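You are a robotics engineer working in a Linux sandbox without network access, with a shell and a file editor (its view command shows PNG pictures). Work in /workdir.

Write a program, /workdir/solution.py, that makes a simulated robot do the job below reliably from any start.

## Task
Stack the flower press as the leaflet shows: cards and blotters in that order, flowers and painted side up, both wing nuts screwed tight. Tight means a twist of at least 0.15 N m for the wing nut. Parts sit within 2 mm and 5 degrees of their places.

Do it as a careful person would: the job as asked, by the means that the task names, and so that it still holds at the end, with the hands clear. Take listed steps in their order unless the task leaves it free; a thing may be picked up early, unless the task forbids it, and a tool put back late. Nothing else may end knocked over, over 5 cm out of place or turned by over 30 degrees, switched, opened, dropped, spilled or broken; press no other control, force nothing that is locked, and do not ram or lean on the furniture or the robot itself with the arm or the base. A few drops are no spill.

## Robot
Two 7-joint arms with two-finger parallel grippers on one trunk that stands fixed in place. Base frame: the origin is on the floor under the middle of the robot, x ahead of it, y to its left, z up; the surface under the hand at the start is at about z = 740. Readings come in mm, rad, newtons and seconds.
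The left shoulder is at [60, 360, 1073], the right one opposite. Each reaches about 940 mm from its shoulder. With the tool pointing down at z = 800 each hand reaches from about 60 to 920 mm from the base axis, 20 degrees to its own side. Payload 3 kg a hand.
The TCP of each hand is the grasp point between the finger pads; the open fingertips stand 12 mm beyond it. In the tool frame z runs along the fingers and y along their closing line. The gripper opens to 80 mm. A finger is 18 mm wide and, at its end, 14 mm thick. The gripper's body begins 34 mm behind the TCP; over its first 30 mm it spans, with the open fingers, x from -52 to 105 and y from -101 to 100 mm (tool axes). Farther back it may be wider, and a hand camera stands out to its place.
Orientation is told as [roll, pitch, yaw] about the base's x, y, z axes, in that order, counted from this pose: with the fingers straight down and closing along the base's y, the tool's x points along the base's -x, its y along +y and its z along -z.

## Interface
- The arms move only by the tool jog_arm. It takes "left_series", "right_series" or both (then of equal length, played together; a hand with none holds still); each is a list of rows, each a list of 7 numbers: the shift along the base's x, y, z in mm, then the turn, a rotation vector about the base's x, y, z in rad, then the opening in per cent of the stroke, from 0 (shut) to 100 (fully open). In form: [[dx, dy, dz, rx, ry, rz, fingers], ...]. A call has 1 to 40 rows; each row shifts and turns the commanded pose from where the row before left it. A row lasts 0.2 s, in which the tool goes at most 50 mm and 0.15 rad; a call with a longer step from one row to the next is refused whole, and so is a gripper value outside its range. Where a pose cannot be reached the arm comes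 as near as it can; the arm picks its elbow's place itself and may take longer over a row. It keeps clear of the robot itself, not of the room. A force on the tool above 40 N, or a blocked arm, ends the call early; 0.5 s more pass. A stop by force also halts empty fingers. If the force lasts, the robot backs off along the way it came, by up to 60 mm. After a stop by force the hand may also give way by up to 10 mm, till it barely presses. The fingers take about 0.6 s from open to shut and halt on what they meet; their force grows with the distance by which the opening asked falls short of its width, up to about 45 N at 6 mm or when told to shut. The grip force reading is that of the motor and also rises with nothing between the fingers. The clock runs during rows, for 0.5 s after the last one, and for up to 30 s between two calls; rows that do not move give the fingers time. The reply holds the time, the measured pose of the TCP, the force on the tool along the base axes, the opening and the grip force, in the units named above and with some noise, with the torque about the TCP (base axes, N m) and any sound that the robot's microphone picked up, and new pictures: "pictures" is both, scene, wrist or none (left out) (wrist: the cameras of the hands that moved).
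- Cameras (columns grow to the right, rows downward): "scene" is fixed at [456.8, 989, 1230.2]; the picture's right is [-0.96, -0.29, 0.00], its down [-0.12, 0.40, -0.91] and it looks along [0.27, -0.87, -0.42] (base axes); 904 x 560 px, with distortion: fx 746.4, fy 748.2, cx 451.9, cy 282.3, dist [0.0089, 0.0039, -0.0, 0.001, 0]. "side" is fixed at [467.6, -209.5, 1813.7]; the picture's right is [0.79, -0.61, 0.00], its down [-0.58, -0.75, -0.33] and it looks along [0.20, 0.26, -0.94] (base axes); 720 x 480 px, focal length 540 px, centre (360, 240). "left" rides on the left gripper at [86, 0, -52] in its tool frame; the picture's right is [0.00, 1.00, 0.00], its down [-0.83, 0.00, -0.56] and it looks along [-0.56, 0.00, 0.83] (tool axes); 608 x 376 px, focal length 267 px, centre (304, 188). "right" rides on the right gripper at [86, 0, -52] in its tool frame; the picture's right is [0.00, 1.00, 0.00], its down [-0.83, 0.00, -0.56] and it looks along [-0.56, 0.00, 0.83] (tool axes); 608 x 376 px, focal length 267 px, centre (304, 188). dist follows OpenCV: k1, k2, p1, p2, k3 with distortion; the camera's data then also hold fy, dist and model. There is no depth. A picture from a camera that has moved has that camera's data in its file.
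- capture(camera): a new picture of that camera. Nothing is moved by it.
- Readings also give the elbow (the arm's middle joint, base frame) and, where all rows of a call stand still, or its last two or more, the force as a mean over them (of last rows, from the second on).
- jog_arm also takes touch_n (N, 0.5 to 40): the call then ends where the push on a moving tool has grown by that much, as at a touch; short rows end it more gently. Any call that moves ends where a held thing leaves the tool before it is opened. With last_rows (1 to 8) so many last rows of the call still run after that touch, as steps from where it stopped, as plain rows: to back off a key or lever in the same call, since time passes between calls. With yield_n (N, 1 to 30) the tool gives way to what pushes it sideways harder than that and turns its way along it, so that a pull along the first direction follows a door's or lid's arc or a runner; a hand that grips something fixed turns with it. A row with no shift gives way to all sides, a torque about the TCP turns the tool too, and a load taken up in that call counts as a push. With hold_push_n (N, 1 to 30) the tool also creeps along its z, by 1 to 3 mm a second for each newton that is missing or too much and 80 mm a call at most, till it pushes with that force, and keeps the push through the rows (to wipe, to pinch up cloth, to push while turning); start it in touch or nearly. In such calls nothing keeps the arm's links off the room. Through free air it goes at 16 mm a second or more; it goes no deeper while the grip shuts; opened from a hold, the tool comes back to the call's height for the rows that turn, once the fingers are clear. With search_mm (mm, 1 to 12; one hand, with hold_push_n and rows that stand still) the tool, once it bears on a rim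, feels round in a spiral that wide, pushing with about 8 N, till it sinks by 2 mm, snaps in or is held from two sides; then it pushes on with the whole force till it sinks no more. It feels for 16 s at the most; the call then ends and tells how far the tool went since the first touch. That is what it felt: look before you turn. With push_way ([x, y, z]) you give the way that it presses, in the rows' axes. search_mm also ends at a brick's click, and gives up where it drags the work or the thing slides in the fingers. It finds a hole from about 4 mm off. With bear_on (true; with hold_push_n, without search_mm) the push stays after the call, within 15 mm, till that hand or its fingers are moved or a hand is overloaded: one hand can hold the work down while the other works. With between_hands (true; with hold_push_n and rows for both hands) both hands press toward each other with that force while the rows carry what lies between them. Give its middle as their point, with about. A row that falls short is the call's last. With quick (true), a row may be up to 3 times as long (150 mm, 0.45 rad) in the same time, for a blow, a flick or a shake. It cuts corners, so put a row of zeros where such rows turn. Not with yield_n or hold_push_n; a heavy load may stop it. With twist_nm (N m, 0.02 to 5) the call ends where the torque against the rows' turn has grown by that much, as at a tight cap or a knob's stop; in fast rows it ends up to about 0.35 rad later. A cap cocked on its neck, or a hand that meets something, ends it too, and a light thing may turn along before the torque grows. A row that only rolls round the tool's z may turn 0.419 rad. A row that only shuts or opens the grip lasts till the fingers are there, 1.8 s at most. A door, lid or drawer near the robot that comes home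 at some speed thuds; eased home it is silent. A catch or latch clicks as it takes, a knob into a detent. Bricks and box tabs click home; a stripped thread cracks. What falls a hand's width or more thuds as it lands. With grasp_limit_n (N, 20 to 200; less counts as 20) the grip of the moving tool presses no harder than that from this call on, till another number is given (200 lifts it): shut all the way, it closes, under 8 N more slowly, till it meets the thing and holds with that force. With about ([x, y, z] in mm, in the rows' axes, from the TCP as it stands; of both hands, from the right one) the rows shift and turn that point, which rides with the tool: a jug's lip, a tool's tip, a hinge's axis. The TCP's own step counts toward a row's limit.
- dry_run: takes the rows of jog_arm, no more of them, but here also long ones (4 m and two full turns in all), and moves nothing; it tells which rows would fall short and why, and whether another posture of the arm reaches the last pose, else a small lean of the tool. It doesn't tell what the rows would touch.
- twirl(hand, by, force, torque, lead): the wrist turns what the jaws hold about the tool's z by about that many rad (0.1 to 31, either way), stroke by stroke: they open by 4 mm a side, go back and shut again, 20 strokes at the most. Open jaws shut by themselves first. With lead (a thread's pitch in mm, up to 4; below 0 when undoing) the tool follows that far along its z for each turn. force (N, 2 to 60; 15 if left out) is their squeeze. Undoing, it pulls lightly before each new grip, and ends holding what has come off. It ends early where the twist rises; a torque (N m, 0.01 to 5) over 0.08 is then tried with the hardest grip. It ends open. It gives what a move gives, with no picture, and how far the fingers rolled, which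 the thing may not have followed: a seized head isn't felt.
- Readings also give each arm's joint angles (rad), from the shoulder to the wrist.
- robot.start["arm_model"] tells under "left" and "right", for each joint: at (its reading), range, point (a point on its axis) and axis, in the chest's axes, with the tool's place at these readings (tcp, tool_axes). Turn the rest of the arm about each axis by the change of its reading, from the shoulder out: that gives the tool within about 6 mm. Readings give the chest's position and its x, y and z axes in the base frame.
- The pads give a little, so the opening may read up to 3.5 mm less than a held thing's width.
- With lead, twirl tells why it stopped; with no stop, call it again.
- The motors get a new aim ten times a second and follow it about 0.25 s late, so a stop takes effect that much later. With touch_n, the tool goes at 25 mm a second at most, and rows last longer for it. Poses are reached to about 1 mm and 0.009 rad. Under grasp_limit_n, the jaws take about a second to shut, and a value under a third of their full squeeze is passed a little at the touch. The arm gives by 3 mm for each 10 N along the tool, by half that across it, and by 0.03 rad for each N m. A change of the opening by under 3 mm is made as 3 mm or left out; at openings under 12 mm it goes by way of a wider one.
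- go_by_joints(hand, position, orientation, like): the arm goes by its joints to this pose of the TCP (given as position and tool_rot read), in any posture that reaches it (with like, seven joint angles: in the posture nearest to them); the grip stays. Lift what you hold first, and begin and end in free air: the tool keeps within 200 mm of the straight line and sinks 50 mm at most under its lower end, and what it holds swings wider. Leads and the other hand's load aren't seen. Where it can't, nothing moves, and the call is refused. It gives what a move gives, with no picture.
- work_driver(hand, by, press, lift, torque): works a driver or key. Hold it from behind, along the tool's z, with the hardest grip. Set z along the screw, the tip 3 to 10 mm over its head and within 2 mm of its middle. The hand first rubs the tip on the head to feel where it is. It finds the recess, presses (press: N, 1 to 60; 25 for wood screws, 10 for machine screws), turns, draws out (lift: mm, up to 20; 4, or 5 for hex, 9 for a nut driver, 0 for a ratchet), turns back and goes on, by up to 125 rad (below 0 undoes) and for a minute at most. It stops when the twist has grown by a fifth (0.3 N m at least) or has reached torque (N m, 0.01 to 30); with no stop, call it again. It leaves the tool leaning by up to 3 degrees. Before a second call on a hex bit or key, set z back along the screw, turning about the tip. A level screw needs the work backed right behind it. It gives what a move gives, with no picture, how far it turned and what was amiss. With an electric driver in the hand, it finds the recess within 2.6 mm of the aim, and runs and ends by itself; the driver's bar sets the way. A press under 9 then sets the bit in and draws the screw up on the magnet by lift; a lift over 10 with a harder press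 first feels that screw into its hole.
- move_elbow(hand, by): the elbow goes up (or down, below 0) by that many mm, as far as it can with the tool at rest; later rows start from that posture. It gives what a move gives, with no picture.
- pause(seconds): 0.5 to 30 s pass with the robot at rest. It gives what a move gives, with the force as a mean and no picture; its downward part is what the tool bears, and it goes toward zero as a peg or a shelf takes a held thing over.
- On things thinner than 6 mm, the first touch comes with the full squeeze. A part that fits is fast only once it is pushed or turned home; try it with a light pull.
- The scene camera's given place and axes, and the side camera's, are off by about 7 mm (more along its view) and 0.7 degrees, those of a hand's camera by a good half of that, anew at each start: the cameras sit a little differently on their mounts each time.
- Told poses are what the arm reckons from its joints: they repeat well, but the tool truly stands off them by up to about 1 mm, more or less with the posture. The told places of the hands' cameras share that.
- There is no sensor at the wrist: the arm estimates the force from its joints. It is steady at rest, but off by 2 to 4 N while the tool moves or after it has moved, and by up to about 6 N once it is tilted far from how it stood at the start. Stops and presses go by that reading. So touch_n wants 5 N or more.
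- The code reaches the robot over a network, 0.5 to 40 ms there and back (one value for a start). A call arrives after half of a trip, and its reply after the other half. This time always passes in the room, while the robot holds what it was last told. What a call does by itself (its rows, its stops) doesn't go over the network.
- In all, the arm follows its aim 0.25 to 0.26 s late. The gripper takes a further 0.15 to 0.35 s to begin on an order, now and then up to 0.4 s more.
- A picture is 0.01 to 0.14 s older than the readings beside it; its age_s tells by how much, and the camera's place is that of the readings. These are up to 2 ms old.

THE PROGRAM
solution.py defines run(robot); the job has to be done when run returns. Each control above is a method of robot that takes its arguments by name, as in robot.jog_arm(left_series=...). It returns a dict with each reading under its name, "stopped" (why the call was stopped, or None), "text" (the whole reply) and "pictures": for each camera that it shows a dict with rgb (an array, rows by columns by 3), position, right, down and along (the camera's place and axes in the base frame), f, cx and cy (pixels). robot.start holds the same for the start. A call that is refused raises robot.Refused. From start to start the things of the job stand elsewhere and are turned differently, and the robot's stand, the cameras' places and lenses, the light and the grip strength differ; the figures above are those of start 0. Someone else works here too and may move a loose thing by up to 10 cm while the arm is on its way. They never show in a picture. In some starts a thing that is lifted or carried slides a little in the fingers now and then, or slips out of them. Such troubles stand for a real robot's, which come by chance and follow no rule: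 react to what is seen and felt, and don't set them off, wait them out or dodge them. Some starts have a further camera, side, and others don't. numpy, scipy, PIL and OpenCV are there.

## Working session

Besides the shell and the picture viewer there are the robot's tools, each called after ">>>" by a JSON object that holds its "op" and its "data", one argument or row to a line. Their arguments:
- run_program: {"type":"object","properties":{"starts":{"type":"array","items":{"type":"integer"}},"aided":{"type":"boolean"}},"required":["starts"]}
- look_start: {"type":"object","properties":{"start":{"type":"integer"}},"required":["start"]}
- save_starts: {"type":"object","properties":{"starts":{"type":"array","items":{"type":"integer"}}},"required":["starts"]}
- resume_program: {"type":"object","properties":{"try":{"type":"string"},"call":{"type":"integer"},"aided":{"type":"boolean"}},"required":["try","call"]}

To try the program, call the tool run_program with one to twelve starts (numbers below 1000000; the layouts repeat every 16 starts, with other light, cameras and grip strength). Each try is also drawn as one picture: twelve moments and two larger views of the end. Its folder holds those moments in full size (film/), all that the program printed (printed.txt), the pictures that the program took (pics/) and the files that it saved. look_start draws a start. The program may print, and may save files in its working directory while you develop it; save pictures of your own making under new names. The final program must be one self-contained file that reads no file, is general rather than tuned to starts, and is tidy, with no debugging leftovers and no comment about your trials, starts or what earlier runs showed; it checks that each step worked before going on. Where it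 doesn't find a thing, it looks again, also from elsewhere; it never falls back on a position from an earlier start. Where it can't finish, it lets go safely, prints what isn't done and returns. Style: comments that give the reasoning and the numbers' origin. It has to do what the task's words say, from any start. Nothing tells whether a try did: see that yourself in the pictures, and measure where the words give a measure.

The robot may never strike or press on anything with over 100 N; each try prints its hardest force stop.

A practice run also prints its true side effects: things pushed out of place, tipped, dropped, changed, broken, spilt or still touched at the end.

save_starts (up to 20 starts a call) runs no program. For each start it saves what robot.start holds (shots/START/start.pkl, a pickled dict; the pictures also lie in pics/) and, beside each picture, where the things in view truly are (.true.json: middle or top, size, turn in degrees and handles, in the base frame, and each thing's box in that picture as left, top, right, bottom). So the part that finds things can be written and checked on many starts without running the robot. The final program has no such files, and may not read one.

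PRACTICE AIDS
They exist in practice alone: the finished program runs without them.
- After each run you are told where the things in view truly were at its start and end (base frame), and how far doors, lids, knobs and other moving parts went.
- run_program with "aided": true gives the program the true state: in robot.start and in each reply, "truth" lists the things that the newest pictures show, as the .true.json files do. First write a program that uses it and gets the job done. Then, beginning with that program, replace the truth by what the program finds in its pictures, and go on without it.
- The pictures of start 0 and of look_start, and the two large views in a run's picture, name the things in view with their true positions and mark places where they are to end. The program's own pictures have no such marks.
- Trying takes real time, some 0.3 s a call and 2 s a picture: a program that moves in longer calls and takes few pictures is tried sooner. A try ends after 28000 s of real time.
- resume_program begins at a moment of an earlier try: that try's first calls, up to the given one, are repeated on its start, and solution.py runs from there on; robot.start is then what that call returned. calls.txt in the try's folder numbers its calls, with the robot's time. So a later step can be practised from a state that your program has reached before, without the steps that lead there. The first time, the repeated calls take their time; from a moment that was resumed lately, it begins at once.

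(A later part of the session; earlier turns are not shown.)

```bash
cd /workdir && cat src/a_head.py src/c_arm.py
```

```text
"""Stack the flower press as its leaflet shows and screw both wing nuts tight.

The holes clear the bolts by 0.7 mm, but the hand cameras sit several mm off
their told places.  So each hand first calibrates its camera on a sheet.  From
then on a part is found by its colour, measured by its outline just before it
is taken, measured again in the hand, and checked once it has been put down.

Units are mm, rad, N and N m.  A pose is a 4 x 4 matrix in the base frame.  A
hand's pose has its origin at the TCP, z up toward the wrist, y along the
closing line and x pointing away from the camera.  A board's pose has its
origin in the middle of the top face and x along the length; a nut's has it
under the flange and x along the wings.
"""
from collections import namedtuple
from contextlib import suppress
from functools import cached_property, partial
from itertools import chain, islice, product

import cv2
import numpy as np
from scipy.optimize import least_squares
from scipy.spatial.transform import Rotation

# ------------------------------------------------------------------ the parts
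# All sizes were measured on the parts.

Board = namedtuple("Board", "name colour length width thick")
BASE = Board("base", "wood", 200.0, 60.0, 12.0)
CARD = Board("card", "wood", 194.0, 54.0, 4.0)
PANSY = Board("pansy blotter", "pink", 194.0, 54.0, 3.0)
FERN = Board("fern blotter", "yellow", 194.0, 54.0, 3.0)
DAISY = Board("daisy blotter", "blue", 194.0, 54.0, 3.0)
TOP = Board("top board", "green", 200.0, 56.0, 10.0)
ORDER = (CARD, PANSY, CARD, FERN, CARD, DAISY, CARD, TOP)  # leaflet steps 2 to 9

TABLE = 740.0
RAILS = TABLE + 14.0     # the sheets lie on drying rests of this height
BOLT_X = 82.0            # bolts and holes lie this far from a board's middle
BOLT_R = 3.0
BOLT_TOP = TABLE + 57.0
HOLE_R = 3.72
NUT_HEIGHT = 20.0
# A wing's outline as (distance from the axis, height over the flange's foot).
WING = ((4.6, 4.4), (10.3, 3.5), (15.3, 10.3), (15.9, 15.8), (14.8, 18.7),
        (13.2, 18.6), (9.5, 14.5), (7.5, 11.0))

# The leaflet is 420 mm wide and leans back by 0.675 mm for each mm of height.
# Its bottom row has three green drawings about 38 mm over the table; seen from
# the front in that plane, they lie so far back and to the left of its middle.
LEAFLET_HALF, LEAFLET_LEAN = 210.0, 0.675
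DRAWINGS_HEIGHT, DRAWINGS = 38.0, ((43.0, 152.0), (33.0, -47.0), (30.0, -151.0))

# Colours as ranges of log(R/G), log(G/B) and log(G), each less the table's own
# value in the same picture, which takes out the camera's cast and exposure.
COLOURS = {
    "wood": ((0.11, 0.50), (0.20, 1.20), (-1.10, 0.05)),
    "pink": ((0.07, 0.40), (-0.30, 0.04), (-0.90, 0.40)),
    "yellow": ((-0.10, 0.12), (0.10, 0.90), (-0.30, 0.50)),
    "blue": ((-0.55, -0.09), (-0.45, -0.05), (-0.90, 0.40)),
    "green": ((-0.90, -0.17), (0.12, 1.00), (-1.80, -0.10)),
    "brass": ((0.05, 0.70), (0.80, 4.00), (-1.30, 0.20)),
    "glare": ((0.08, 0.70), (0.20, 4.00), (-1.30, 0.50)),  # brass, also where it mirrors a lamp
    "table": ((-0.08, 0.10), (-0.10, 0.40), (-1.30, 0.40)),
}


class Mishap(Exception):
    """A step went wrong in a way that a fresh look and a new try may mend."""


class Trouble(Exception):
    """A step can't be done; the message says why."""


# ------------------------------------------------------------------- geometry

def pose_at(x=0.0, y=0.0, z=0.0, yaw=0.0, pitch=0.0, roll=0.0):
    pose = np.eye(4)
    pose[:3, :3] = Rotation.from_euler("xyz", [roll, pitch, yaw]).as_matrix()
    pose[:3, 3] = x, y, z
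    return pose


def shifted(pose, x=0.0, y=0.0, z=0.0):
    """The pose, shifted along the base frame's axes."""
    return pose_at(x, y, z) @ pose


def at_height(pose, z):
    return shifted(pose, z=z - pose[2, 3])


def level(pose, z=None):
    """The pose without its tilt, and at height z if that is given."""
    return pose_at(*pose[:2, 3], pose[2, 3] if z is None else z, yaw_of(pose))


def yaw_of(pose):
    return np.arctan2(pose[1, 0] - pose[0, 1], pose[0, 0] + pose[1, 1])


def tilt_of(pose):
    return np.arccos(np.clip(pose[2, 2], -1.0, 1.0))


def wrap(angle, period=2 * np.pi):
    return (angle + period / 2) % period - period / 2


def facing(pose, yaw):
    """Of a two-ended part's two poses, the one whose x is nearer to yaw."""
    if np.cos(yaw_of(pose) - yaw) < 0:
        return pose @ pose_at(yaw=np.pi)
    return pose


def apply(pose, points):
    return np.asarray(points, float) @ pose[:3, :3].T + pose[:3, 3]


def into(pose, points):
    """Points of the base frame, told in the pose's own axes."""
    return (np.asarray(points, float) - pose[:3, 3]) @ pose[:3, :3]


def apart(a, b):
    """The level distance between two poses."""
    return np.linalg.norm(a[:2, 3] - b[:2, 3])


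def box(xs, ys, zs):
    return np.array([(x, y, z) for x in xs for y in ys for z in zs], float)


def circle(radius, z, count=24):
    angle = np.arange(count) * 2 * np.pi / count
    return np.c_[radius * np.cos(angle), radius * np.sin(angle), np.full(count, z)]


# ------------------------------------------------------------------- the arms

TIPS = 12.0         # the fingertips stand this far below the TCP
TRAVEL_Z = 835.0    # here they pass 6 mm over a nut that sits on top of a bolt
ROW_S = 0.2
# By the arm's model, the wrist lies 207 mm behind the TCP and 88 mm off the
# tool's axis, and gets 719 mm from the shoulder at most.  Of that reach of
# 807 mm, some is kept as a bend for steadiness.
WRIST_BACK, WRIST_OFF, REACH = 207.0, 88.0, 790.0
# The hand as boxes (lowest corner, highest corner): its body, its camera and the wrist.
HAND_BOXES = (((-45, -103, 34), (54, 103, 130)), ((-108, -40, 39), (-45, 40, 130)),
              ((-65, -65, 130), (65, 65, 280)))


class Arm:
    """One arm with its hand and camera.  replies[-1] is the robot's latest reply."""

    def __init__(self, robot, replies, side):
        self.robot, self.replies, self.side = robot, replies, side
        self.sign = 1 if side == "left" else -1
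        self.shoulder = np.array([60.0, 360.0 * self.sign, 1073.0])
        self.parking = pose_at(430, 480 * self.sign, 980, -self.sign * np.pi / 2)
        self.opening = self.width  # as last asked; 0 while gripping
        picture, eye = robot.start["pictures"][side], np.eye(4)
        axes = np.array([picture["right"], picture["down"], picture["along"]]).T
        eye[:3, :3], eye[:3, 3] = Rotation.from_matrix(axes).as_matrix(), picture["position"]
        self.mount = np.linalg.inv(self.pose) @ eye

    def read(self, name):
        return self.replies[-1][f"{self.side}_{name}"]

    @property
    def pose(self):
        return pose_at(*self.read("position"), *self.read("tool_rot")[::-1])

    @property
    def width(self):
        return self.read("grip_width")

    @property
    def force(self):
        return np.array(self.read("contact_force"))

    # What the arm can do where.

    def bearing(self, pose):
        return np.arctan2(pose[1, 3] - self.shoulder[1], pose[0, 3] - self.shoulder[0])

    def mid_yaw(self, pose):
        """The yaw at which the wrist is in the middle of its range of 2 x 164 degrees."""
        return self.bearing(pose) - self.sign * np.pi / 4

    def handy(self, pose):
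        """Of a part's two poses, the one that the wrist takes more easily."""
        return facing(pose, self.mid_yaw(pose))

    def stretch(self, pose):
        """How much of its reach the arm needs for this pose of the hand."""
        x, y, z = into(pose, self.shoulder)
        return np.hypot(np.hypot(x, y) - WRIST_OFF, z - WRIST_BACK) + WRIST_OFF

    def reaches(self, pose, spare=0.0):
        return (self.stretch(pose) + spare <= REACH
                and abs(wrap(yaw_of(pose) - self.mid_yaw(pose))) < np.radians(156))

    def pulled_in(self, pose):
        """The pose, drawn level toward the shoulder till it is within reach."""
        bearing = self.bearing(pose)
        while self.stretch(pose) > REACH:
            pose = shifted(pose, -5 * np.cos(bearing), -5 * np.sin(bearing))
        return pose

    # Moving.

    def jog(self, rows, **options):
        """Play rows of (shift, turn) with the present opening.  Says why they stopped early."""
        series = [[*map(float, row), min(self.opening / 0.8, 100.0)] for row in rows]
        for first in range(0, len(series), 40):
            reply = self.robot.jog_arm(**{f"{self.side}_series": series[first:first + 40]}, **options)
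            self.replies[:] = [reply]
            if reply["stopped"]:
                if "left the tool" in reply["stopped"]:
                    self.open(self.width + 14)  # lest the closing jaws catch it by a corner
                    raise Mishap("it slipped out of the fingers")
                return reply["stopped"]
        return None

    def rows_to(self, target, speed, spin=0.7):
        """Straight rows from the measured pose to target, the yaw going by the wrist's middle."""
        ends = []
        for pose in (self.pose, target):
            yaw = self.mid_yaw(pose) + wrap(yaw_of(pose) - self.mid_yaw(pose))
            lean = Rotation.from_matrix(pose[:3, :3] @ pose_at(yaw=-yaw)[:3, :3]).as_rotvec()
            ends.append(np.r_[pose[:3, 3], lean, yaw])
        way = ends[1] - ends[0]
        turn = np.linalg.norm(way[3:6]) + abs(way[6])
        count = int(max(np.linalg.norm(way[:3]) / speed, turn / spin) / ROW_S) + 1
        path = np.linspace(*ends, count + 1)
        turns = Rotation.from_rotvec(path[:, 3:6]) * Rotation.from_rotvec(path[:, 6:] * (0, 0, 1))
        return np.c_[np.diff(path[:, :3], axis=0), (turns[1:] * turns[:-1].inv()).as_rotvec()]

    def off(self, target):
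        """How far the hand is from target; a turn counts as at 80 mm from the TCP."""
        error = np.linalg.inv(self.pose) @ target
        return max(np.linalg.norm(error[:3, 3]), 80 * Rotation.from_matrix(error[:3, :3]).magnitude())

    def go(self, target, speed=220.0, within=3.0):
        """Go through free air and come to rest there.

        An arm may fall short without saying so, so the readings are checked
        and the rest is made up.  Even the shortest move lands 0.3 to 1 mm off,
        by chance; so each further try is allowed a little more.
        """
        for allowed in within + np.linspace(0, 0.5, 8):
            stopped = self.jog(np.r_[self.rows_to(target, speed), np.zeros((1, 6))])
            if stopped:
                raise Mishap(f"the {self.side} arm was stopped: {stopped}")
            if self.off(target) < allowed:
                return
            if self.off(target) > 1.5 and np.linalg.norm(self.force) > 9:  # in free air it reads up to 6 N
                raise Mishap(f"the {self.side} hand has met something")
        if self.off(target) > 3.5:
            raise Mishap(f"the {self.side} arm can't get there")

    def raise_elbow(self):
        """With the hand where it is, bring the elbow up as far as it goes, as it stood at first."""
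        with suppress(self.robot.Refused):
            self.replies[:] = [self.robot.move_elbow(hand=self.side, by=200)]

    def roll_back(self, target):
        """Turn counter-clockwise on the spot to target's yaw; a plain roll may go twice as fast."""
        angle = (yaw_of(target) - yaw_of(self.pose) + 1) % (2 * np.pi) - 1
        count = int(abs(angle) / 0.3) + 1
        self.jog([(0, 0, 0, 0, 0, angle / count)] * count)

    def feel(self, target, speed=12.0, force=6.0):
        """Go slowly toward target; says whether something was touched on the way."""
        return bool(self.jog(self.rows_to(target, speed), touch_n=force))

    def bear_down(self, push):
        """Press straight down on what is held.

        The arm gives at its joints, so a push comes with an outward shove of a
        third of it, enough to slide the press.  Drawing the aim back takes
        that away, by 3 N for each mm.
        """
        idle, bearing = self.force, self.bearing(self.pose)
        shove = -push / 3 * np.array([np.cos(bearing), np.sin(bearing)])
        for _ in range(4):
            self.jog([(*shove / 3 / 3, 0, 0, 0, 0)] * 3 + [(0,) * 6] * 3, hold_push_n=push)
            shove = (self.force - idle)[:2]
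            if np.linalg.norm(shove) < 2.5:
                break

    def grip(self, force):
        self.opening = 0.0
        self.jog(np.zeros((3, 6)), grasp_limit_n=force)

    def open(self, opening):
        self.opening = min(opening, 80.0)
        self.jog(np.zeros((3, 6)))

    def rise(self, z=TRAVEL_Z, speed=100.0):
        if self.pose[2, 3] < z - 3:
            self.go(at_height(self.pose, z), speed)

    def look(self):
        return View(self, self.robot.capture(camera=self.side)["pictures"][self.side])


def with_fingers(opening):
    """The hand's boxes and three more round both fingers, which flare outward from their tips."""
    return *HAND_BOXES, *(((-10, -opening / 2 - thick, low), (10, opening / 2 + thick, high))
                          for low, high, thick in ((3 - TIPS, 8, 14), (8, 20, 22), (20, 34, 31)))


def hand_points(pose):
    """Points on the underside of the hand's body and camera."""
    return apply(pose, np.concatenate([
        box(np.linspace(low[0], high[0], 5), np.linspace(low[1], high[1], 9), (low[2], low[2] + 30))
        for low, high in HAND_BOXES]))


def hand_gap(pose, boxes, points):
    """How far the hand's boxes stay from the points; 0 if they meet one."""
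    local = into(pose, points)
    return min(np.linalg.norm(local - local.clip(low, high), axis=1).min() for low, high in boxes)


def finger_points(pose, opening):
    """Points under both fingertips, which are 18 mm wide and 14 mm thick."""
    across = opening / 2 + np.array([0, 7, 14])
    return apply(pose, box((-9, 0, 9), np.r_[across, -across], (-TIPS,)))
```

```bash
cd /workdir && sed -n 1,380p src/d_job.py
```

```text
# -------------------------------------------------------------------- the job

NUT_GRIP = 17.0     # the TCP's height over a nut's foot: the pads span the boss and the wings
FALLEN_GRIP = 14.5  # the same for a fallen nut, whose wing tips lie 2 to 6 mm over the table
# Openings that pass down beside a nut's boss, over its 34 mm wings, and round them as the hand turns.
OVER_BOSS, OVER_WINGS, ROUND_WINGS = 24.0, 42.0, 48.0
CARRY_Z = 822.0     # a sheet in hand then passes 18 mm over the bolts
# With the bolt's chamfer, a hole may be 1.5 mm off.  One that catches is tried so far across and along.
NUDGES = ((0, 0), (1.1, 0), (-1.1, 0), (0, 1), (0, -1))
TRIES = 7


def on_rails(board, pose):
    return tilt_of(pose) < 0.03 and abs(pose[2, 3] - board.thick - RAILS) < 2


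def grasp_of(arm, board, pose, grip):
    """The hand's pose for gripping a board by its long edges, at the place grip along it."""
    # The tips go 5 mm below the underside, so the board may slide a little and still be held.
    return arm.handy(pose) @ grip @ pose_at(z=TIPS - 5 - board.thick)


def off_the_table(hand, opening):
    """The hand's pose, raised as far as the fingertips need to miss the table."""
    return shifted(hand, z=max(0.0, TABLE + 0.2 - finger_points(hand, opening)[:, 2].min()))


class Job:
    def __init__(self, robot):
        replies = [robot.start]
        self.left, self.right = self.arms = [Arm(robot, replies, side) for side in ("left", "right")]
        self.busy = None      # the arm that is out over the table
        self.table = None     # the outline of the table's top
        self.leaflet = None
        self.press = None     # the base's pose, taken at the height of the bolts' tips
        self.sheets = []      # [board, pose] of the parts still to be stacked
        self.sheet = None     # the one of them that is being laid
        self.nuts = []        # where the loose nuts were seen last, the one being worked on first
        self.stack = [BASE]
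        self.held = None      # the pose, in the hand's axes, of the board in hand
        self.home = None      # where the sheet being laid may be put back
        self.vacated = []     # the places on the rests from which sheets have been taken
        self.lost = False     # whether the part being fitted has been in the hand already
        self.misses = 0       # how often in a row the fingers have missed that part
        self.caught = []      # the ends, as +1 or -1, at which it has caught on a bolt
        self.turned = 0.0     # how far the nut being screwed on has been turned
        self.tight = []       # the bolts, as +1 or -1 along the press, that are done

    def run(self):
        self.survey()
        self.retry("bring the base within reach", self.settle_base)
        for board in ORDER:
            self.lay(board)
        for end in (1, -1):
            self.turned, self.lost, self.misses = 0.0, False, 0
            self.retry("screw a wing nut on", self.fit_wing_nut, end)
            self.tight.append(end)

    def retry(self, what, step, *arguments):
        for again in range(TRIES):
            try:
                if again:
                    self.let_go()
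                    self.ease_arms()
                return step(*arguments)
            except Mishap as why:
                print(f"Trying again to {what}: {why}.")
        raise Trouble(f"could not {what}")

    # ---- moving about

    def other_than(self, arm):
        return self.left if arm is self.right else self.right

    def travel(self, arm, target, speed=220.0, within=3.0):
        """Bring a hand to a pose over the table; the other one waits at its side meanwhile."""
        other = self.other_than(arm)
        if other.off(other.parking) > 30:
            self.go_clear(other, other.parking)
        self.busy = arm
        self.go_clear(arm, target, speed, within)

    def go_clear(self, arm, target, speed=220.0, within=3.0):
        """Go to a pose without meeting the parts' tops or the leaflet."""
        low = min(target[2, 3], TRAVEL_Z)
        arm.rise(low)
        # A hand turning with a sheet in it sweeps 150 mm; sideways moves keep that much room.
        if self.leaflet is not None and arm.off(target) > 40:
            for pose in (arm.pose, target):
                over = into(self.leaflet, pose[:3, 3])[0] + 150 - (pose[2, 3] - TABLE) * LEAFLET_LEAN
                if over > 15:
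                    arm.go(shifted(pose, *-over * self.leaflet[:2, 0]), speed, within=10)
        arm.go(target, speed, within)

    def let_go(self):
        """After a mishap: set down what may still be held, open and get clear."""
        arm = self.busy
        if arm.opening == 0:
            if arm.width > 5 and arm.pose[2, 3] > TABLE + 30:
                arm.feel(at_height(arm.pose, TABLE + 18), speed=20)
            arm.open(arm.width + 14)
        arm.rise()

    def ease_arms(self):
        """An elbow may sink and wander round till the first joint is at its end, 2.86 rad."""
        for arm in self.arms:
            if abs(arm.read("joint angles")[0]) > 2:
                self.travel(arm, arm.parking)
                arm.raise_elbow()

    @property
    def stack_top(self):
        # The blotters settle to 2.8 mm.
        return TABLE + sum(2.8 if board.thick == 3 else board.thick for board in self.stack)

    @property
    def other_sheets(self):
        return [sheet[1] for sheet in self.sheets if sheet is not self.sheet]

    def bolt(self, end):
        return self.press @ pose_at(end * BOLT_X)

    def in_leaflet(self, points, margin):
        """Which points are behind the leaflet's face, or within margin of it."""
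        if self.leaflet is None:
            return np.zeros(np.shape(points)[:-1], bool)
        local = into(self.leaflet, points)
        return ((local[..., 0] + margin > local[..., 2] * LEAFLET_LEAN)
                & (abs(local[..., 1]) < LEAFLET_HALF + margin))

    def hand_fits(self, pose, boxes=HAND_BOXES):
        """Whether the hand's boxes stay off the table, the leaflet, the press and the other nuts."""
        points = hand_points(pose)
        press = np.r_[box((-BOLT_X, BOLT_X), (0,), (0, -10, -20, -30, -40)),
                      box(np.linspace(-100, 100, 41), (-28, -9, 9, 28), (self.stack_top - BOLT_TOP,))]
        nuts = [level(nut, TABLE) for nut in self.nuts[1:]]
        nuts += [at_height(self.bolt(end), self.stack_top) for end in self.tight]
        things = [apply(self.press, press)] + [apply(nut, circle(17, NUT_HEIGHT, 8)) for nut in nuts]
        return (points[:, 2].min() > TABLE + 10 and not self.in_leaflet(points, 8).any()
                and hand_gap(pose, boxes, np.concatenate(things)) > 3)

    def on_table(self, pose, margin=0.0):
        return (cv2.pointPolygonTest(self.table, tuple(map(float, pose[:2, 3])), True) > margin
                and not self.in_leaflet(at_height(pose, TABLE)[:3, 3], 0))

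    def nearest_arm(self, pose):
        return min(self.arms, key=lambda arm: arm.stretch(level(pose)))

    # ---- the first look round

    def survey(self):
        for arm in self.arms:
            arm.opening = 80.0
            arm.go(pose_at(500, 50 + 270 * arm.sign, 1050))
        views = [arm.look() for arm in self.arms]
        self.take_stock(views)
        for arm in self.arms:
            # The sheets in the middle of this arm's range come first, the pale pansy last.
            sheets = sorted(self.sheets, key=lambda sheet: abs(arm.stretch(sheet[1]) - 600)
                            + 300 * (sheet[0] is PANSY))
            if not any(self.calibrate_camera(arm, *sheet) for sheet in sheets[:4]):
                raise Trouble(f"could not calibrate the {arm.side} camera")
        # The fingers hide the back of the table from the first two places, so the hand
        # now leans forward.  With the cameras true, the first pictures tell more, too.
        for x, y, lean in ((700, 120, 0.3), (700, 330, 0.3), (660, -100, 0.3), (450, 100, 0), (450, 480, 0)):
            views.append(self.look_down(self.nearest_arm(pose_at(x, y + 20)), x, y, lean=lean))
            self.take_stock(views)
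            if self.leaflet is None:
                self.leaflet = spot_leaflet(views[-1], [pose for board, pose in self.sheets if board is TOP])
            if len(self.sheets) == len(ORDER) and self.leaflet is not None:
                break
        if self.press is None:
            raise Trouble("could not find the base")
        for _, spot in sorted(chain(*map(spot_nuts, views)), key=lambda spot: -spot[0]):
            is_new = all(apart(spot, nut) > 25 for nut in self.nuts)
            if is_new and len(self.nuts) < 2 and self.may_be_nut(spot):
                self.nuts.append(spot)

    def look_down(self, arm, x, y, z=1030.0, lean=0.0):
        arm.opening = 80.0
        self.travel(arm, arm.pulled_in(pose_at(x, y, z, pitch=-lean)))
        return arm.look()

    def take_stock(self, views):
        plan = whole_table()
        bare = self.bare_table(views, plan)
        _, labels, stats, _ = cv2.connectedComponentsWithStats(bare)
        top = labels == 1 + stats[1:, cv2.CC_STAT_AREA].argmax()
        self.table = cv2.convexHull(plan.xy[top].astype(np.float32))

        def best(board, count):
            spots = [(score, view, pose) for view in views
                     for score, pose in spot_boards(view, board, RAILS + board.thick, plan)
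                     if score > 0.47 and self.on_table(pose, 10)]
            kept = []
            for _, view, pose in sorted(spots, key=lambda spot: -spot[0]):
                if all((abs(into(other, pose[:3, 3])[:2]) > (150, 45)).any() for _, other in kept):
                    kept.append((view, pose))
            return kept[:count]

        self.sheets = [[board, pose] for board in (PANSY, FERN, DAISY, TOP) for _, pose in best(board, 1)]
        wood = best(CARD, 5)
        if wood:
            wood.sort(key=lambda spot: redness(*spot))
            self.press = level(wood[0][1], BOLT_TOP)
            self.sheets += [[CARD, pose] for _, pose in wood[1:]]

    def bare_table(self, views, plan, ignore=None):
        """1 where a view shows the bare table top and no view shows anything else.

        What lies within the hull of the points ignore counts as bare.
        """
        seen = []
        for view in views:
            image = view.likeness("table")
            if ignore is not None:
                fill(image, view.project(ignore), 1)
            seen.append(plan.of(view, image, TABLE, unseen=0.5))
        bare = np.uint8((np.max(seen, 0) > 0.6) & (np.min(seen, 0) > 0.3))
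        return cv2.morphologyEx(bare, cv2.MORPH_CLOSE, np.ones((3, 3)))  # drops specks

    def calibrate_camera(self, arm, board, guess):
        """Look at one sheet from five poses; says whether the views agree.

        Turning the hand shows where the camera sits, changing the height shows
        how it is tilted, and shifting sideways shows how it is turned.
        """
        guess, told, views, poses = arm.handy(guess), arm.mount, [], []
        across = arm.sign * np.pi / 2  # turned by this, the camera is between the sheet and the robot
        for x, z, yaw in ((-40, 880, 0), (-15, 815, 0), (-50, 850, across), (50, 850, across),
                          (20, 835, 2 * across)):
            hands = (level(guess, z) @ pose_at(x, yaw=share * yaw) for share in (1, 0.85, 0.7))
            hand = next(filter(arm.reaches, hands), None)
            if hand is None:
                continue
            self.travel(arm, hand)
            views.append(arm.look())
            spots = spot_boards(views[-1], board, RAILS + board.thick, around(guess),
                                yaw_of(guess) + np.radians(np.arange(-12, 13, 2)))
            spots = [pose for _, pose in spots if apart(pose, guess) < 35]
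            if not spots:
                return False
            poses.append(fit_outline(views[-1], board_outline(board), spots[0],
                                     np.array([4, 4, 6, 0.03, 0.015, 0.015]), (16, 10, 6, 3, 2))[0])
            if len(poses) == 1:
                guess = poses[0]
        if len(views) > 3 and calibrate(arm, views, board, poses):
            return True
        arm.mount = told
        return False

    # ---- finding a board again

    def stand_off(self, arm):
        """The TCP's place along a board that brings the camera 15 mm short of the hole.

        So it sees the hole, and a bolt through it, even with the board in hand.
        """
        return pose_at(-BOLT_X - 15 - arm.mount[0, 3])

    def inspect(self, arm, board, guess, measure=measure_board):
        """Measure a board from straight above.  Gives its pose, or None."""
        arm.opening = board.width + 14
        for _ in range(3):
            guess = arm.handy(guess)
            self.travel(arm, arm.pulled_in(level(guess, TRAVEL_Z) @ self.stand_off(arm)))
            pose = measure(arm.look(), board, guess)
            if pose is None or (apart(pose, guess) < 6 and abs(wrap(yaw_of(pose) - yaw_of(guess))) < 0.06):
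                break
            guess = pose
        return pose

    def sightings(self, arm, board, near, heights):
        """Rough poses of a board as seen from high up, first round the place near, then all over."""
        x, y = near[:2, 3]
        for eye_x, eye_y in ((x - 70, y), (500, 50 + 250 * arm.sign), (600, 50), (500, 50 - 250 * arm.sign)):
            eye = pose_at(eye_x, eye_y, 1000)
            looker = arm if arm.stretch(eye) < REACH + 60 else self.nearest_arm(eye)
            view = self.look_down(looker, *eye[:3, 3])
            spots = [(score - apart(pose, near) / 600, pose) for z in heights
                     for score, pose in spot_boards(view, board, z, Plan(eye_x + 120, eye_y, 300, 400, 3.0))
                     if self.on_table(pose, -20)]
            tried = []
            for _, guess in sorted(spots, key=lambda spot: -spot[0]):
                if len(tried) < 3 and all(apart(guess, other) > 30 for other in tried):
                    tried.append(guess)
                    yield guess

    def search(self, arm, board, near):
        """Look for a loose sheet; it may lie on the table, on a rest or on the press."""
        for guess in self.sightings(arm, board, near, (745, 765, 790)):
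            pose = self.inspect(self.arm_for(board, guess), board, guess)
            if pose is not None and self.is_loose(pose):
                return pose
        raise Mishap(f"the {board.name} is not to be seen")

    def measure_press(self, arm):
        """Find the press with this arm's own camera, from where it will lay a sheet.

        The arm's own errors are then the same in measuring and in laying.
        """
        top, was = self.stack[-1], at_height(self.press, self.stack_top)
        for guess in chain([was], self.sightings(arm, top, was, [self.stack_top])):
            # Nobody moves a thing by more than 100 mm.
            pose = self.inspect(arm, top, guess, measure_stack) if apart(guess, was) < 150 else None
            if pose is not None:
                self.press = facing(level(pose, BOLT_TOP), yaw_of(was))
                return
        raise Mishap("the press is not to be seen")

    # ---- taking and putting down boards

    def take_board(self, arm, board, pose, grip):
        grasp = off_the_table(grasp_of(arm, board, pose, grip), board.width + 14)
        if board is BASE:  # high enough for the camera to pass over the bolt
            grasp = level(grasp, TABLE + 18)
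        arm.go(shifted(grasp, z=24), 120, within=0.8)
        arm.feel(grasp, speed=20)
        arm.grip(20)  # the lightest grip, so that a card doesn't buckle
        if abs(arm.width - board.width + 0.6) > 3:  # the pads give by 0.6 mm
            raise Mishap(f"the fingers missed the {board.name}")
        pose = arm.handy(pose)
        centred = pose @ pose_at(y=into(pose, arm.pose[:3, 3])[1])  # by the closing jaws
        self.held = np.linalg.inv(arm.pose) @ centred

    def put_board(self, arm, board, place):
        """Put the board in hand down at the pose place."""
        hand = arm.handy(place) @ np.linalg.inv(self.held)
        self.travel(arm, at_height(hand, max(arm.pose[2, 3], hand[2, 3] + 10)), 120)
        arm.go(shifted(hand, z=8), 80)
        arm.feel(shifted(hand, z=0.5))
        arm.open(board.width + 14)
        arm.rise()

    def draw_in(self, arm, board, pose):
        """Slide a sheet that is out of reach nearer along its rails.

        It is gripped by its nearer end, which juts out over the rails, and
        the hand leans outward, which gains 3 mm of reach for each degree.
        """
        pose = arm.handy(level(pose))
        side = np.sign(np.sin(arm.bearing(pose) - yaw_of(pose)))  # the far edge, along its y
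        inward, opening = -side * pose[:3, 1], board.width + 14
        end = min((pose @ pose_at(x, z=-board.thick / 2) for x in (-BOLT_X, BOLT_X)), key=arm.stretch)
        for lean in np.radians(np.arange(13)):
            hand = end @ pose_at(roll=side * lean) @ pose_at(z=TIPS - 5 - board.thick / 2)
            hand = hand @ pose_at(z=max(0.0, TABLE + 2 - finger_points(hand, opening)[:, 2].min()))
            if arm.reaches(hand):
                break
        if not (arm.reaches(hand, spare=-10) and self.hand_fits(hand)):
            raise Trouble(f"the {board.name} is out of reach")
        pull = 20.0
        while arm.stretch(shifted(pose, *pull * inward)) > REACH - 15:
            pull += 5
        arm.opening = opening
        self.travel(arm, at_height(hand, TRAVEL_Z))
        arm.go(hand @ pose_at(z=24), 120, within=1.5)
        arm.feel(hand, speed=20)
        arm.grip(20)
        arm.feel(shifted(arm.pose, *pull * inward), speed=25, force=10)
        arm.open(opening)
        arm.rise()
        return shifted(pose, *pull * inward)

    # ---- the base

    def free_room(self, views, ignore):
        """A function that tells how far points are from anything but bare table."""
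        plan = whole_table()
        bare = self.bare_table(views, plan, ignore)
        for pose in self.other_sheets:
            fill(bare, plan.index(apply(pose, box((-100, 100), (-28, 28), (0,)))), 0)
        bare[self.in_leaflet(np.dstack([plan.xy, np.full(bare.shape, TABLE)]), 0)] = 0
        room = cv2.distanceTransform(bare, cv2.DIST_L2, 5) * plan.cell

        def room_at(points):
            flat = plan.index(points).reshape(-1, points.shape[-2], 2)
            return sample(room, flat, outside=0.0).min(1).reshape(points.shape[:-2])
        return room_at
```

```bash
cd /workdir && sed -n 381,719p src/d_job.py
```

```text
    def workable(self, press):
        """Whether both hands can lay sheets here, and a hand can spin on each bolt."""
        press = level(press, TABLE + 25)
        bolts = [press @ pose_at(end * BOLT_X) for end in (1, -1)]
        return (all(arm.stretch(press) < REACH - 14 for arm in self.arms)
                and all(self.nearest_arm(bolt).stretch(bolt) < REACH - 20 for bolt in bolts)
                and not any(self.in_leaflet(at_height(bolt, BOLT_TOP + 35)[:3, 3], 130) for bolt in bolts))

    def settle_base(self):
        """Leave the base where it is if that will do; else shift it as little as will."""
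        for _ in range(4):
            arm = self.nearest_arm(self.press)
            self.measure_press(arm)
            view = self.look_down(arm, self.press[0, 3] - 130, self.press[1, 3])
            base = apply(at_height(self.press, TABLE), box((-108, 108), (-38, 38), (0, BASE.thick)))
            site = self.choose_site(self.free_room([view], base))
            if site is None:
                return
            self.measure_press(arm)
            self.take_board(arm, BASE, at_height(self.press, self.stack_top), pose_at())
            arm.go(shifted(arm.pose, z=24), 60)  # clear of the nuts
            hand = facing(at_height(site, self.stack_top), yaw_of(arm.pose)) @ np.linalg.inv(self.held)
            arm.go(shifted(hand, z=24), 80)
            self.press = site
            arm.go(shifted(hand, z=8), 60)
            arm.feel(hand)
            arm.open(BASE.width + 14)
            arm.rise()
        raise Trouble("found no good place for the base")

    def choose_site(self, room_at):
        """The nearest workable place with bare table round it; None if the base may stay."""
        rim = box(np.linspace(-100, 100, 11), (-30, 0, 30), (0,))
        fingers = box((-20, 0, 20), (-48, 48), (0,))
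        if self.workable(self.press) and not any(
                (abs(into(self.press, nut[:3, 3])[:2]) < (40, 66)).all() for nut in self.nuts):
            return None
        steps = np.arange(-200, 201, 10.0)
        moves = sorted(box(steps, steps, np.radians(np.arange(-90, 91, 10))),
                       key=lambda move: np.hypot(*move[:2]) + 90 * abs(move[2]))
        for margin in (16, 8):
            for x, y, turn in moves:
                site = shifted(self.press, x, y) @ pose_at(yaw=turn)
                if (room_at(apply(site, rim)) > margin and room_at(apply(site, fingers)) > 4
                        and all(self.workable(shifted(site, *nudge)) for nudge in ((6, 6), (6, -6)))):
                    return site
        raise Trouble("found no free place for the base")

    # ---- the sheets

    def lay(self, board):
        choices = [sheet for sheet in self.sheets if sheet[0] is board]
        if not choices:
            arm = self.left if board is CARD else self.right
            choices = [[board, self.retry(f"find the {board.name}", self.search, arm, board,
                                          pose_at(700, 50 + 300 * arm.sign))]]
            self.sheets += choices
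        self.sheet = sheet = min(choices, key=lambda sheet: sheet[1][0, 3])
        self.home, self.lost, self.caught = sheet[1], False, []
        self.vacated.append(self.home)
        self.retry(f"lay the {board.name}", self.try_to_lay, sheet)
        self.sheets = [other for other in self.sheets if other is not sheet]
        self.stack.append(board)

    def is_loose(self, pose):
        """Whether a board is something else than the top of the stack."""
        return apart(pose, self.press) > 3 or pose[2, 3] > self.stack_top + 1.8

    def is_seated(self, arm, board):
        """Whether the sheet is seen on the stack, with a bolt through its hole, hiding the last one."""
        pose = self.inspect(arm, board, at_height(self.press, self.stack_top + board.thick), measure_stack)
        return pose is not None and not has_colour(arm.look(), self.stack[-1], pose)

    def find_leaning(self, arm, board):
        """Look along both sides of the press for a sheet that leans on it.  Gives its pose, or None."""
        arm.opening, stack = 80.0, arm.handy(at_height(self.press, self.stack_top))

        def look_from(aside):
            """There the fingertips clear an upright sheet, and the camera sees its face and both holes."""
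            self.travel(arm, arm.pulled_in(at_height(stack, 860) @ self.stand_off(arm) @ pose_at(-35, aside)))
            return arm.look()

        for side in (1, -1):
            fits = list(measure_leaning(look_from(65 * side), board, stack @ pose_at(yaw=np.arccos(side))))
            if fits:  # At a grazing angle the stack's own side may pass for one, but not from farther out.
                view = look_from(120 * side)
                for _, pose in sorted(fits, key=lambda fit: -fit[0]):
                    if is_confirmed(view, board, pose):
                        return pose
        return None

    def locate_sheet(self, sheet):
        """Measure the sheet where it was, or wherever it has got to.  Gives the arm over it."""
        board, guess = sheet
        pose = self.inspect(self.arm_for(board, guess), board, guess)
        if pose is None or not self.is_loose(pose):
            pose = self.search(self.busy, board, guess)
        sheet[1] = pose
        return self.busy

    def arm_for(self, board, pose):
        arm = self.left if board is CARD else self.right
        return arm if arm.stretch(level(pose)) < REACH - 10 else self.nearest_arm(pose)

    def free_grips(self, arm, board, pose):
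        """The places along a sheet where it can be gripped as it lies, those with most room first."""
        others = self.other_sheets + [at_height(self.press, self.stack_top)]
        found = []
        for grip in [self.stand_off(arm)] + [pose_at(along) for along in (40, -45, 80, -80)]:
            hand = grasp_of(arm, board, pose, grip)
            tips = finger_points(hand, board.width + 14)
            local = np.concatenate([into(other, tips) for other in others])
            depth = ((100, 30) - abs(local[:, :2])).min(1)  # how far a tip is over another board
            # What the tips land on must leave them at least a millimetre of the sheet's edge.
            short = max(TABLE - tips[:, 2].min(), -local[depth > 0, 2].min(initial=0.0))
            if (short < board.thick + 4 and arm.stretch(hand) <= REACH
                    and self.hand_fits(shifted(hand, z=short))):
                found.append((max(depth.max(), 0), grip))
        return [grip for _, grip in sorted(found, key=lambda entry: entry[0])]

    def drag_clear(self, board, pose):
        """Draw a fallen sheet away from what it leans on, with the shut fingertips on top of it.

        They bear on the upper edge of a leaning sheet; lower down they would
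        only jam its foot and slide off.  Gives where it should then lie.
        """
        arm = self.nearest_arm(pose)
        view = self.look_down(arm, pose[0, 3] - 90, pose[1, 3])
        room_at = self.free_room([view], apply(pose, box((-105, 105), (-35, 35), (0, -board.thick))))
        flat = level(pose, TABLE + board.thick)
        rim = apply(flat, box(np.linspace(-97, 97, 9), (-27, 27), (0,)))[:, None]

        def merit(way):
            """In mm: the room, the way downhill and a grip gained, less for things met or a lack of reach."""
            blocked = np.mean([room_at(rim + share * way) == 0 for share in (0.25, 0.5, 0.75, 1)])
            there = shifted(flat, *0.6 * way)  # the sheet may lag that much behind the fingers
            return (np.minimum(room_at(rim + way), 25).mean() + way @ pose[:3, 2] - 100 * blocked
                    + 25 * bool(self.free_grips(self.arm_for(board, there), board, there))
                    - max(arm.stretch(shifted(flat, *way)) + 15 - REACH, 0))

        way = max(circle(50, 0), key=merit)
        uphill = np.interp(pose[2, 1], (-0.2, 0.2), (-18, 18))
        turns = np.radians(sorted(range(-150, 151, 15), key=abs))
        # Beside a low stack the hand may have to lean, which lifts its camera's side over the bolts.
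        for along, lean, turn in product((0, 40, -40, 70, -70), (0, 0.4), turns):
            start = pose_at(*apply(pose, (along, uphill, 0)) + (0, 0, TIPS), arm.mid_yaw(pose) + turn, lean)
            low = at_height(start, flat[2, 3] + TIPS)
            if all(arm.reaches(hand) and self.hand_fits(hand)
                   for hand in (start, shifted(low, *way / 2), shifted(low, *way))):
                break
        else:
            raise Mishap(f"there is no room to get at the {board.name}")
        arm.opening = 0.0
        self.travel(arm, at_height(start, TRAVEL_Z))
        arm.go(shifted(start, z=18), 80)
        arm.feel(shifted(low, z=-2))
        arm.jog([(*way / 20, 0, 0, 0)] * 20, hold_push_n=7, push_way=[0, 0, -1])
        arm.rise()
        return shifted(flat, *way)

    def lay_flat(self, arm, board, pose):
        """Take a sheet that stands steeply by its faces, and ease it down on its rest.

        pose has its +y downhill.  Gives where the sheet should then lie.
        """
        # The TCP goes to the upper edge, midway between the bolts; the hand is
        # in line with the sheet or as much more upright as it needs to be.
        half = board.width / 2
        edge = pose_at(into(pose, self.press[:3, 3])[0], -half, -board.thick / 2, roll=np.pi / 2)
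        arm.opening = board.thick + 26
        for slant, turn in product(np.linspace(0, tilt_of(pose) - np.pi / 2, 6), (0, np.pi)):
            hand = pose @ edge @ pose_at(roll=slant) @ pose_at(yaw=turn)
            if arm.reaches(hand, 5) and self.hand_fits(hand, with_fingers(arm.opening)):
                break
        else:
            raise Mishap(f"there is no room to get at the {board.name}")
        self.travel(arm, at_height(hand @ pose_at(z=30), 870))
        arm.go(hand @ pose_at(z=30), 80, within=1.0)
        arm.feel(hand, speed=15)
        arm.grip(20)
        if not 0.5 < arm.width < board.thick + 12:
            raise Mishap(f"the fingers missed the {board.name}")
        arm.rise(880, 60)
        # Its foot goes where one edge is to lie.  From 65 degrees, it sinks with the opening finger.
        standing = pose_at(y=half, roll=np.radians(-65)) @ pose_at(0, -half, board.thick)
        hand = min((level(self.home, RAILS) @ pose_at(yaw=yaw) @ standing @ edge @ pose_at(yaw=turn)
                    for yaw in (0, np.pi)), key=lambda hand: (not arm.reaches(hand), arm.stretch(hand)))
        self.travel(arm, at_height(hand, 880), 120)
        arm.go(shifted(hand, z=10), 80)
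        arm.feel(shifted(hand, z=0.5), force=5)
        arm.open(80)
        arm.go(shifted(arm.pose, *35 * hand[:2, 2]), 40)  # out from under its edge
        arm.rise()
        return self.home

    def recover(self, sheet):
        """Find a sheet that has fallen or slid; unless it can be laid from there, put it back on its rest."""
        board = sheet[0]
        for _ in range(5):
            arm = self.arm_for(board, self.press)
            leaning = self.find_leaning(arm, board) if apart(sheet[1], self.press) < 90 else None
            if leaning is not None and tilt_of(leaning) > 0.35:
                # Dragging would topple one that is steep, or that stands on the stack.
                steep = leaning[2, 3] > self.stack_top + 12 or tilt_of(leaning) > 1.0
                sheet[1] = self.lay_flat(arm, board, leaning) if steep else self.drag_clear(board, leaning)
                continue
            arm = self.locate_sheet(sheet)
            grips = self.free_grips(arm, *sheet)[self.misses:2]  # each miss rules out the best one
            if grips:
                break
            sheet[1], self.misses = self.drag_clear(*sheet), 0
        else:
            raise Mishap(f"the {board.name} can't be got at")
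        awkward = apart(sheet[1], self.press) < 190 or not on_rails(*sheet)
        astray = awkward and apart(sheet[1], self.home) > 30
        if astray or apart(grips[0], self.stand_off(arm)) > 0:
            self.carry(arm, sheet, grips[0], self.put_board, self.home)
            sheet[1] = self.home

    def try_to_lay(self, sheet):
        board = sheet[0]
        if self.lost:
            # The sheet has been in the hand, and may now be on the press or hide it.
            if apart(sheet[1], self.press) < 40 and self.is_seated(self.busy, board):
                return
            self.recover(sheet)
        for _ in range(4):  # one and the same arm must measure both, and reach the sheet
            arm = self.arm_for(board, sheet[1])
            self.measure_press(arm)
            if self.locate_sheet(sheet) is arm:
                if arm.reaches(arm.handy(level(sheet[1])) @ self.stand_off(arm)):
                    break
                self.home = sheet[1] = self.draw_in(arm, *sheet)
        else:
            raise Mishap(f"the {board.name} doesn't stay within reach")
        if board is not CARD and not shows_flowers(arm.look(), sheet[1]):
            self.carry(arm, sheet, self.stand_off(arm), self.turn_over)
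            sheet[1] = self.home
            raise Mishap("it lay face down, and has been turned over")
        self.carry(arm, sheet, self.stand_off(arm), self.thread)
        sheet[1] = at_height(self.press, self.stack_top + board.thick)
        if not self.is_seated(arm, board):
            raise Mishap(f"the {board.name} doesn't lie flat on the stack")

    def carry(self, arm, sheet, grip, step, *arguments):
        """Take the sheet up and do step with it.

        If that fails with the sheet still in hand, it goes back to its rest;
        if it has fallen, it is to be looked for under the hand.
        """
        board, self.lost = sheet[0], True
        self.misses += 1
        self.take_board(arm, *sheet, grip)
        self.misses = 0
        try:
            arm.rise(CARRY_Z, 60)
            if arm.width < board.width - 5:
                raise Mishap("it hasn't come up with the hand")
            try:
                step(arm, board, *arguments)
            except Mishap:
                if arm.opening == 0 and arm.width > board.width - 5:
                    arm.rise(CARRY_Z, 40)
                    self.put_board(arm, board, self.home)
                raise
        except Mishap:
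            sheet[1] = level(arm.pose @ self.held, RAILS + board.thick)
            raise

    def turn_over(self, arm, board):
        """Pass the held sheet to the other hand, which takes it from behind and lays it on a rest.

        The hands lie level and face each other, high enough for their bodies to clear the bolts.
        """
        other, opening = self.other_than(arm), board.width + 14
        arm.rise(940)
        self.travel(arm, pose_at(560, 30, 940, roll=-arm.sign * np.pi / 2), 150, within=1.0)
        self.measure_in_hand(arm, board)
        back = arm.pose @ self.held @ pose_at(z=-board.thick, roll=np.pi)
        hand = back @ pose_at(45, z=TIPS - 5 - board.thick)  # 55 mm from the first hand's fingers
        try:
            other.opening = opening
            other.go(hand @ pose_at(z=90))
            other.go(hand @ pose_at(z=24), 80, within=0.8)
            other.feel(hand, speed=20)
            other.grip(20)
            if abs(other.width - board.width + 0.6) > 3:
                raise Mishap(f"the other hand missed the {board.name}")
        except Mishap:
            other.open(opening)
            other.go(hand @ pose_at(z=90), 80)
            raise
        arm.open(opening)
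        arm.go(arm.pose @ pose_at(z=90), 80)
        self.held = np.linalg.inv(other.pose) @ back
        self.home = level(min(self.vacated, key=other.stretch), RAILS + board.thick)
        self.put_board(other, board, self.home)

    def measure_in_hand(self, arm, board):
        held = measure_held(arm.look(), board, self.held)
        if held is None:
            raise Mishap("it can't be measured in the hand")
        self.held = held
        if tilt_of(held) > 0.07:  # to level it, the camera would have to dip onto a bolt
            raise Mishap("it hangs askew in the fingers")

    def thread(self, arm, board):
        """Bring the held sheet's holes over the bolts, lower it down them and let it go."""
        press = arm.handy(self.press)

        def hand_for(underside, nudge=np.eye(4)):
            return at_height(press, underside + board.thick) @ nudge @ np.linalg.inv(self.held)

        self.travel(arm, at_height(hand_for(BOLT_TOP), CARRY_Z), 150)
        for _ in NUDGES:
            self.measure_in_hand(arm, board)
            across, along = NUDGES[len(self.caught) % len(NUDGES)]
            nudge = pose_at(along, across / 2, yaw=across * sum(self.caught[-1:]) / (2 * BOLT_X))
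            arm.go(hand_for(BOLT_TOP + 4, nudge), 60, within=0.4)
            touched = arm.feel(shifted(arm.pose, z=-12), speed=8)
            view = arm.look()
            now, _ = fit_outline(view, board_outline(board), view.hand @ self.held,
                                 IN_HAND * (0.1, 1, 1, 1, 1, 1), (22, 14, 8, 4, 2.5, 2))
            # A hole that missed its bolt tips the sheet or pushes it up in the fingers.
            holes = apply(now, [(-BOLT_X, 0, -board.thick), (BOLT_X, 0, -board.thick)])
            if holes[:, 2].max() < BOLT_TOP - (2.5 if touched else 4):
                break
            self.caught.append(1 if holes[1, 2] > holes[0, 2] else -1)
            arm.go(shifted(arm.pose, z=BOLT_TOP + 8 - holes[:, 2].min()), 40)
        else:
            raise Mishap("its holes don't go over the bolts")
        if not shows_bolt(view, now):
            raise Mishap("the press is not where it was")
        # The fingers are as far apart as the sheets below are wide, so they stop above them.
        lowest = min(holes[:, 2].min(), arm.pose[2, 3] - TIPS)
        arm.feel(shifted(arm.pose, z=self.stack_top + 1.5 - lowest), speed=22, force=8)
        arm.open(board.width + 10)
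        arm.rise()
```

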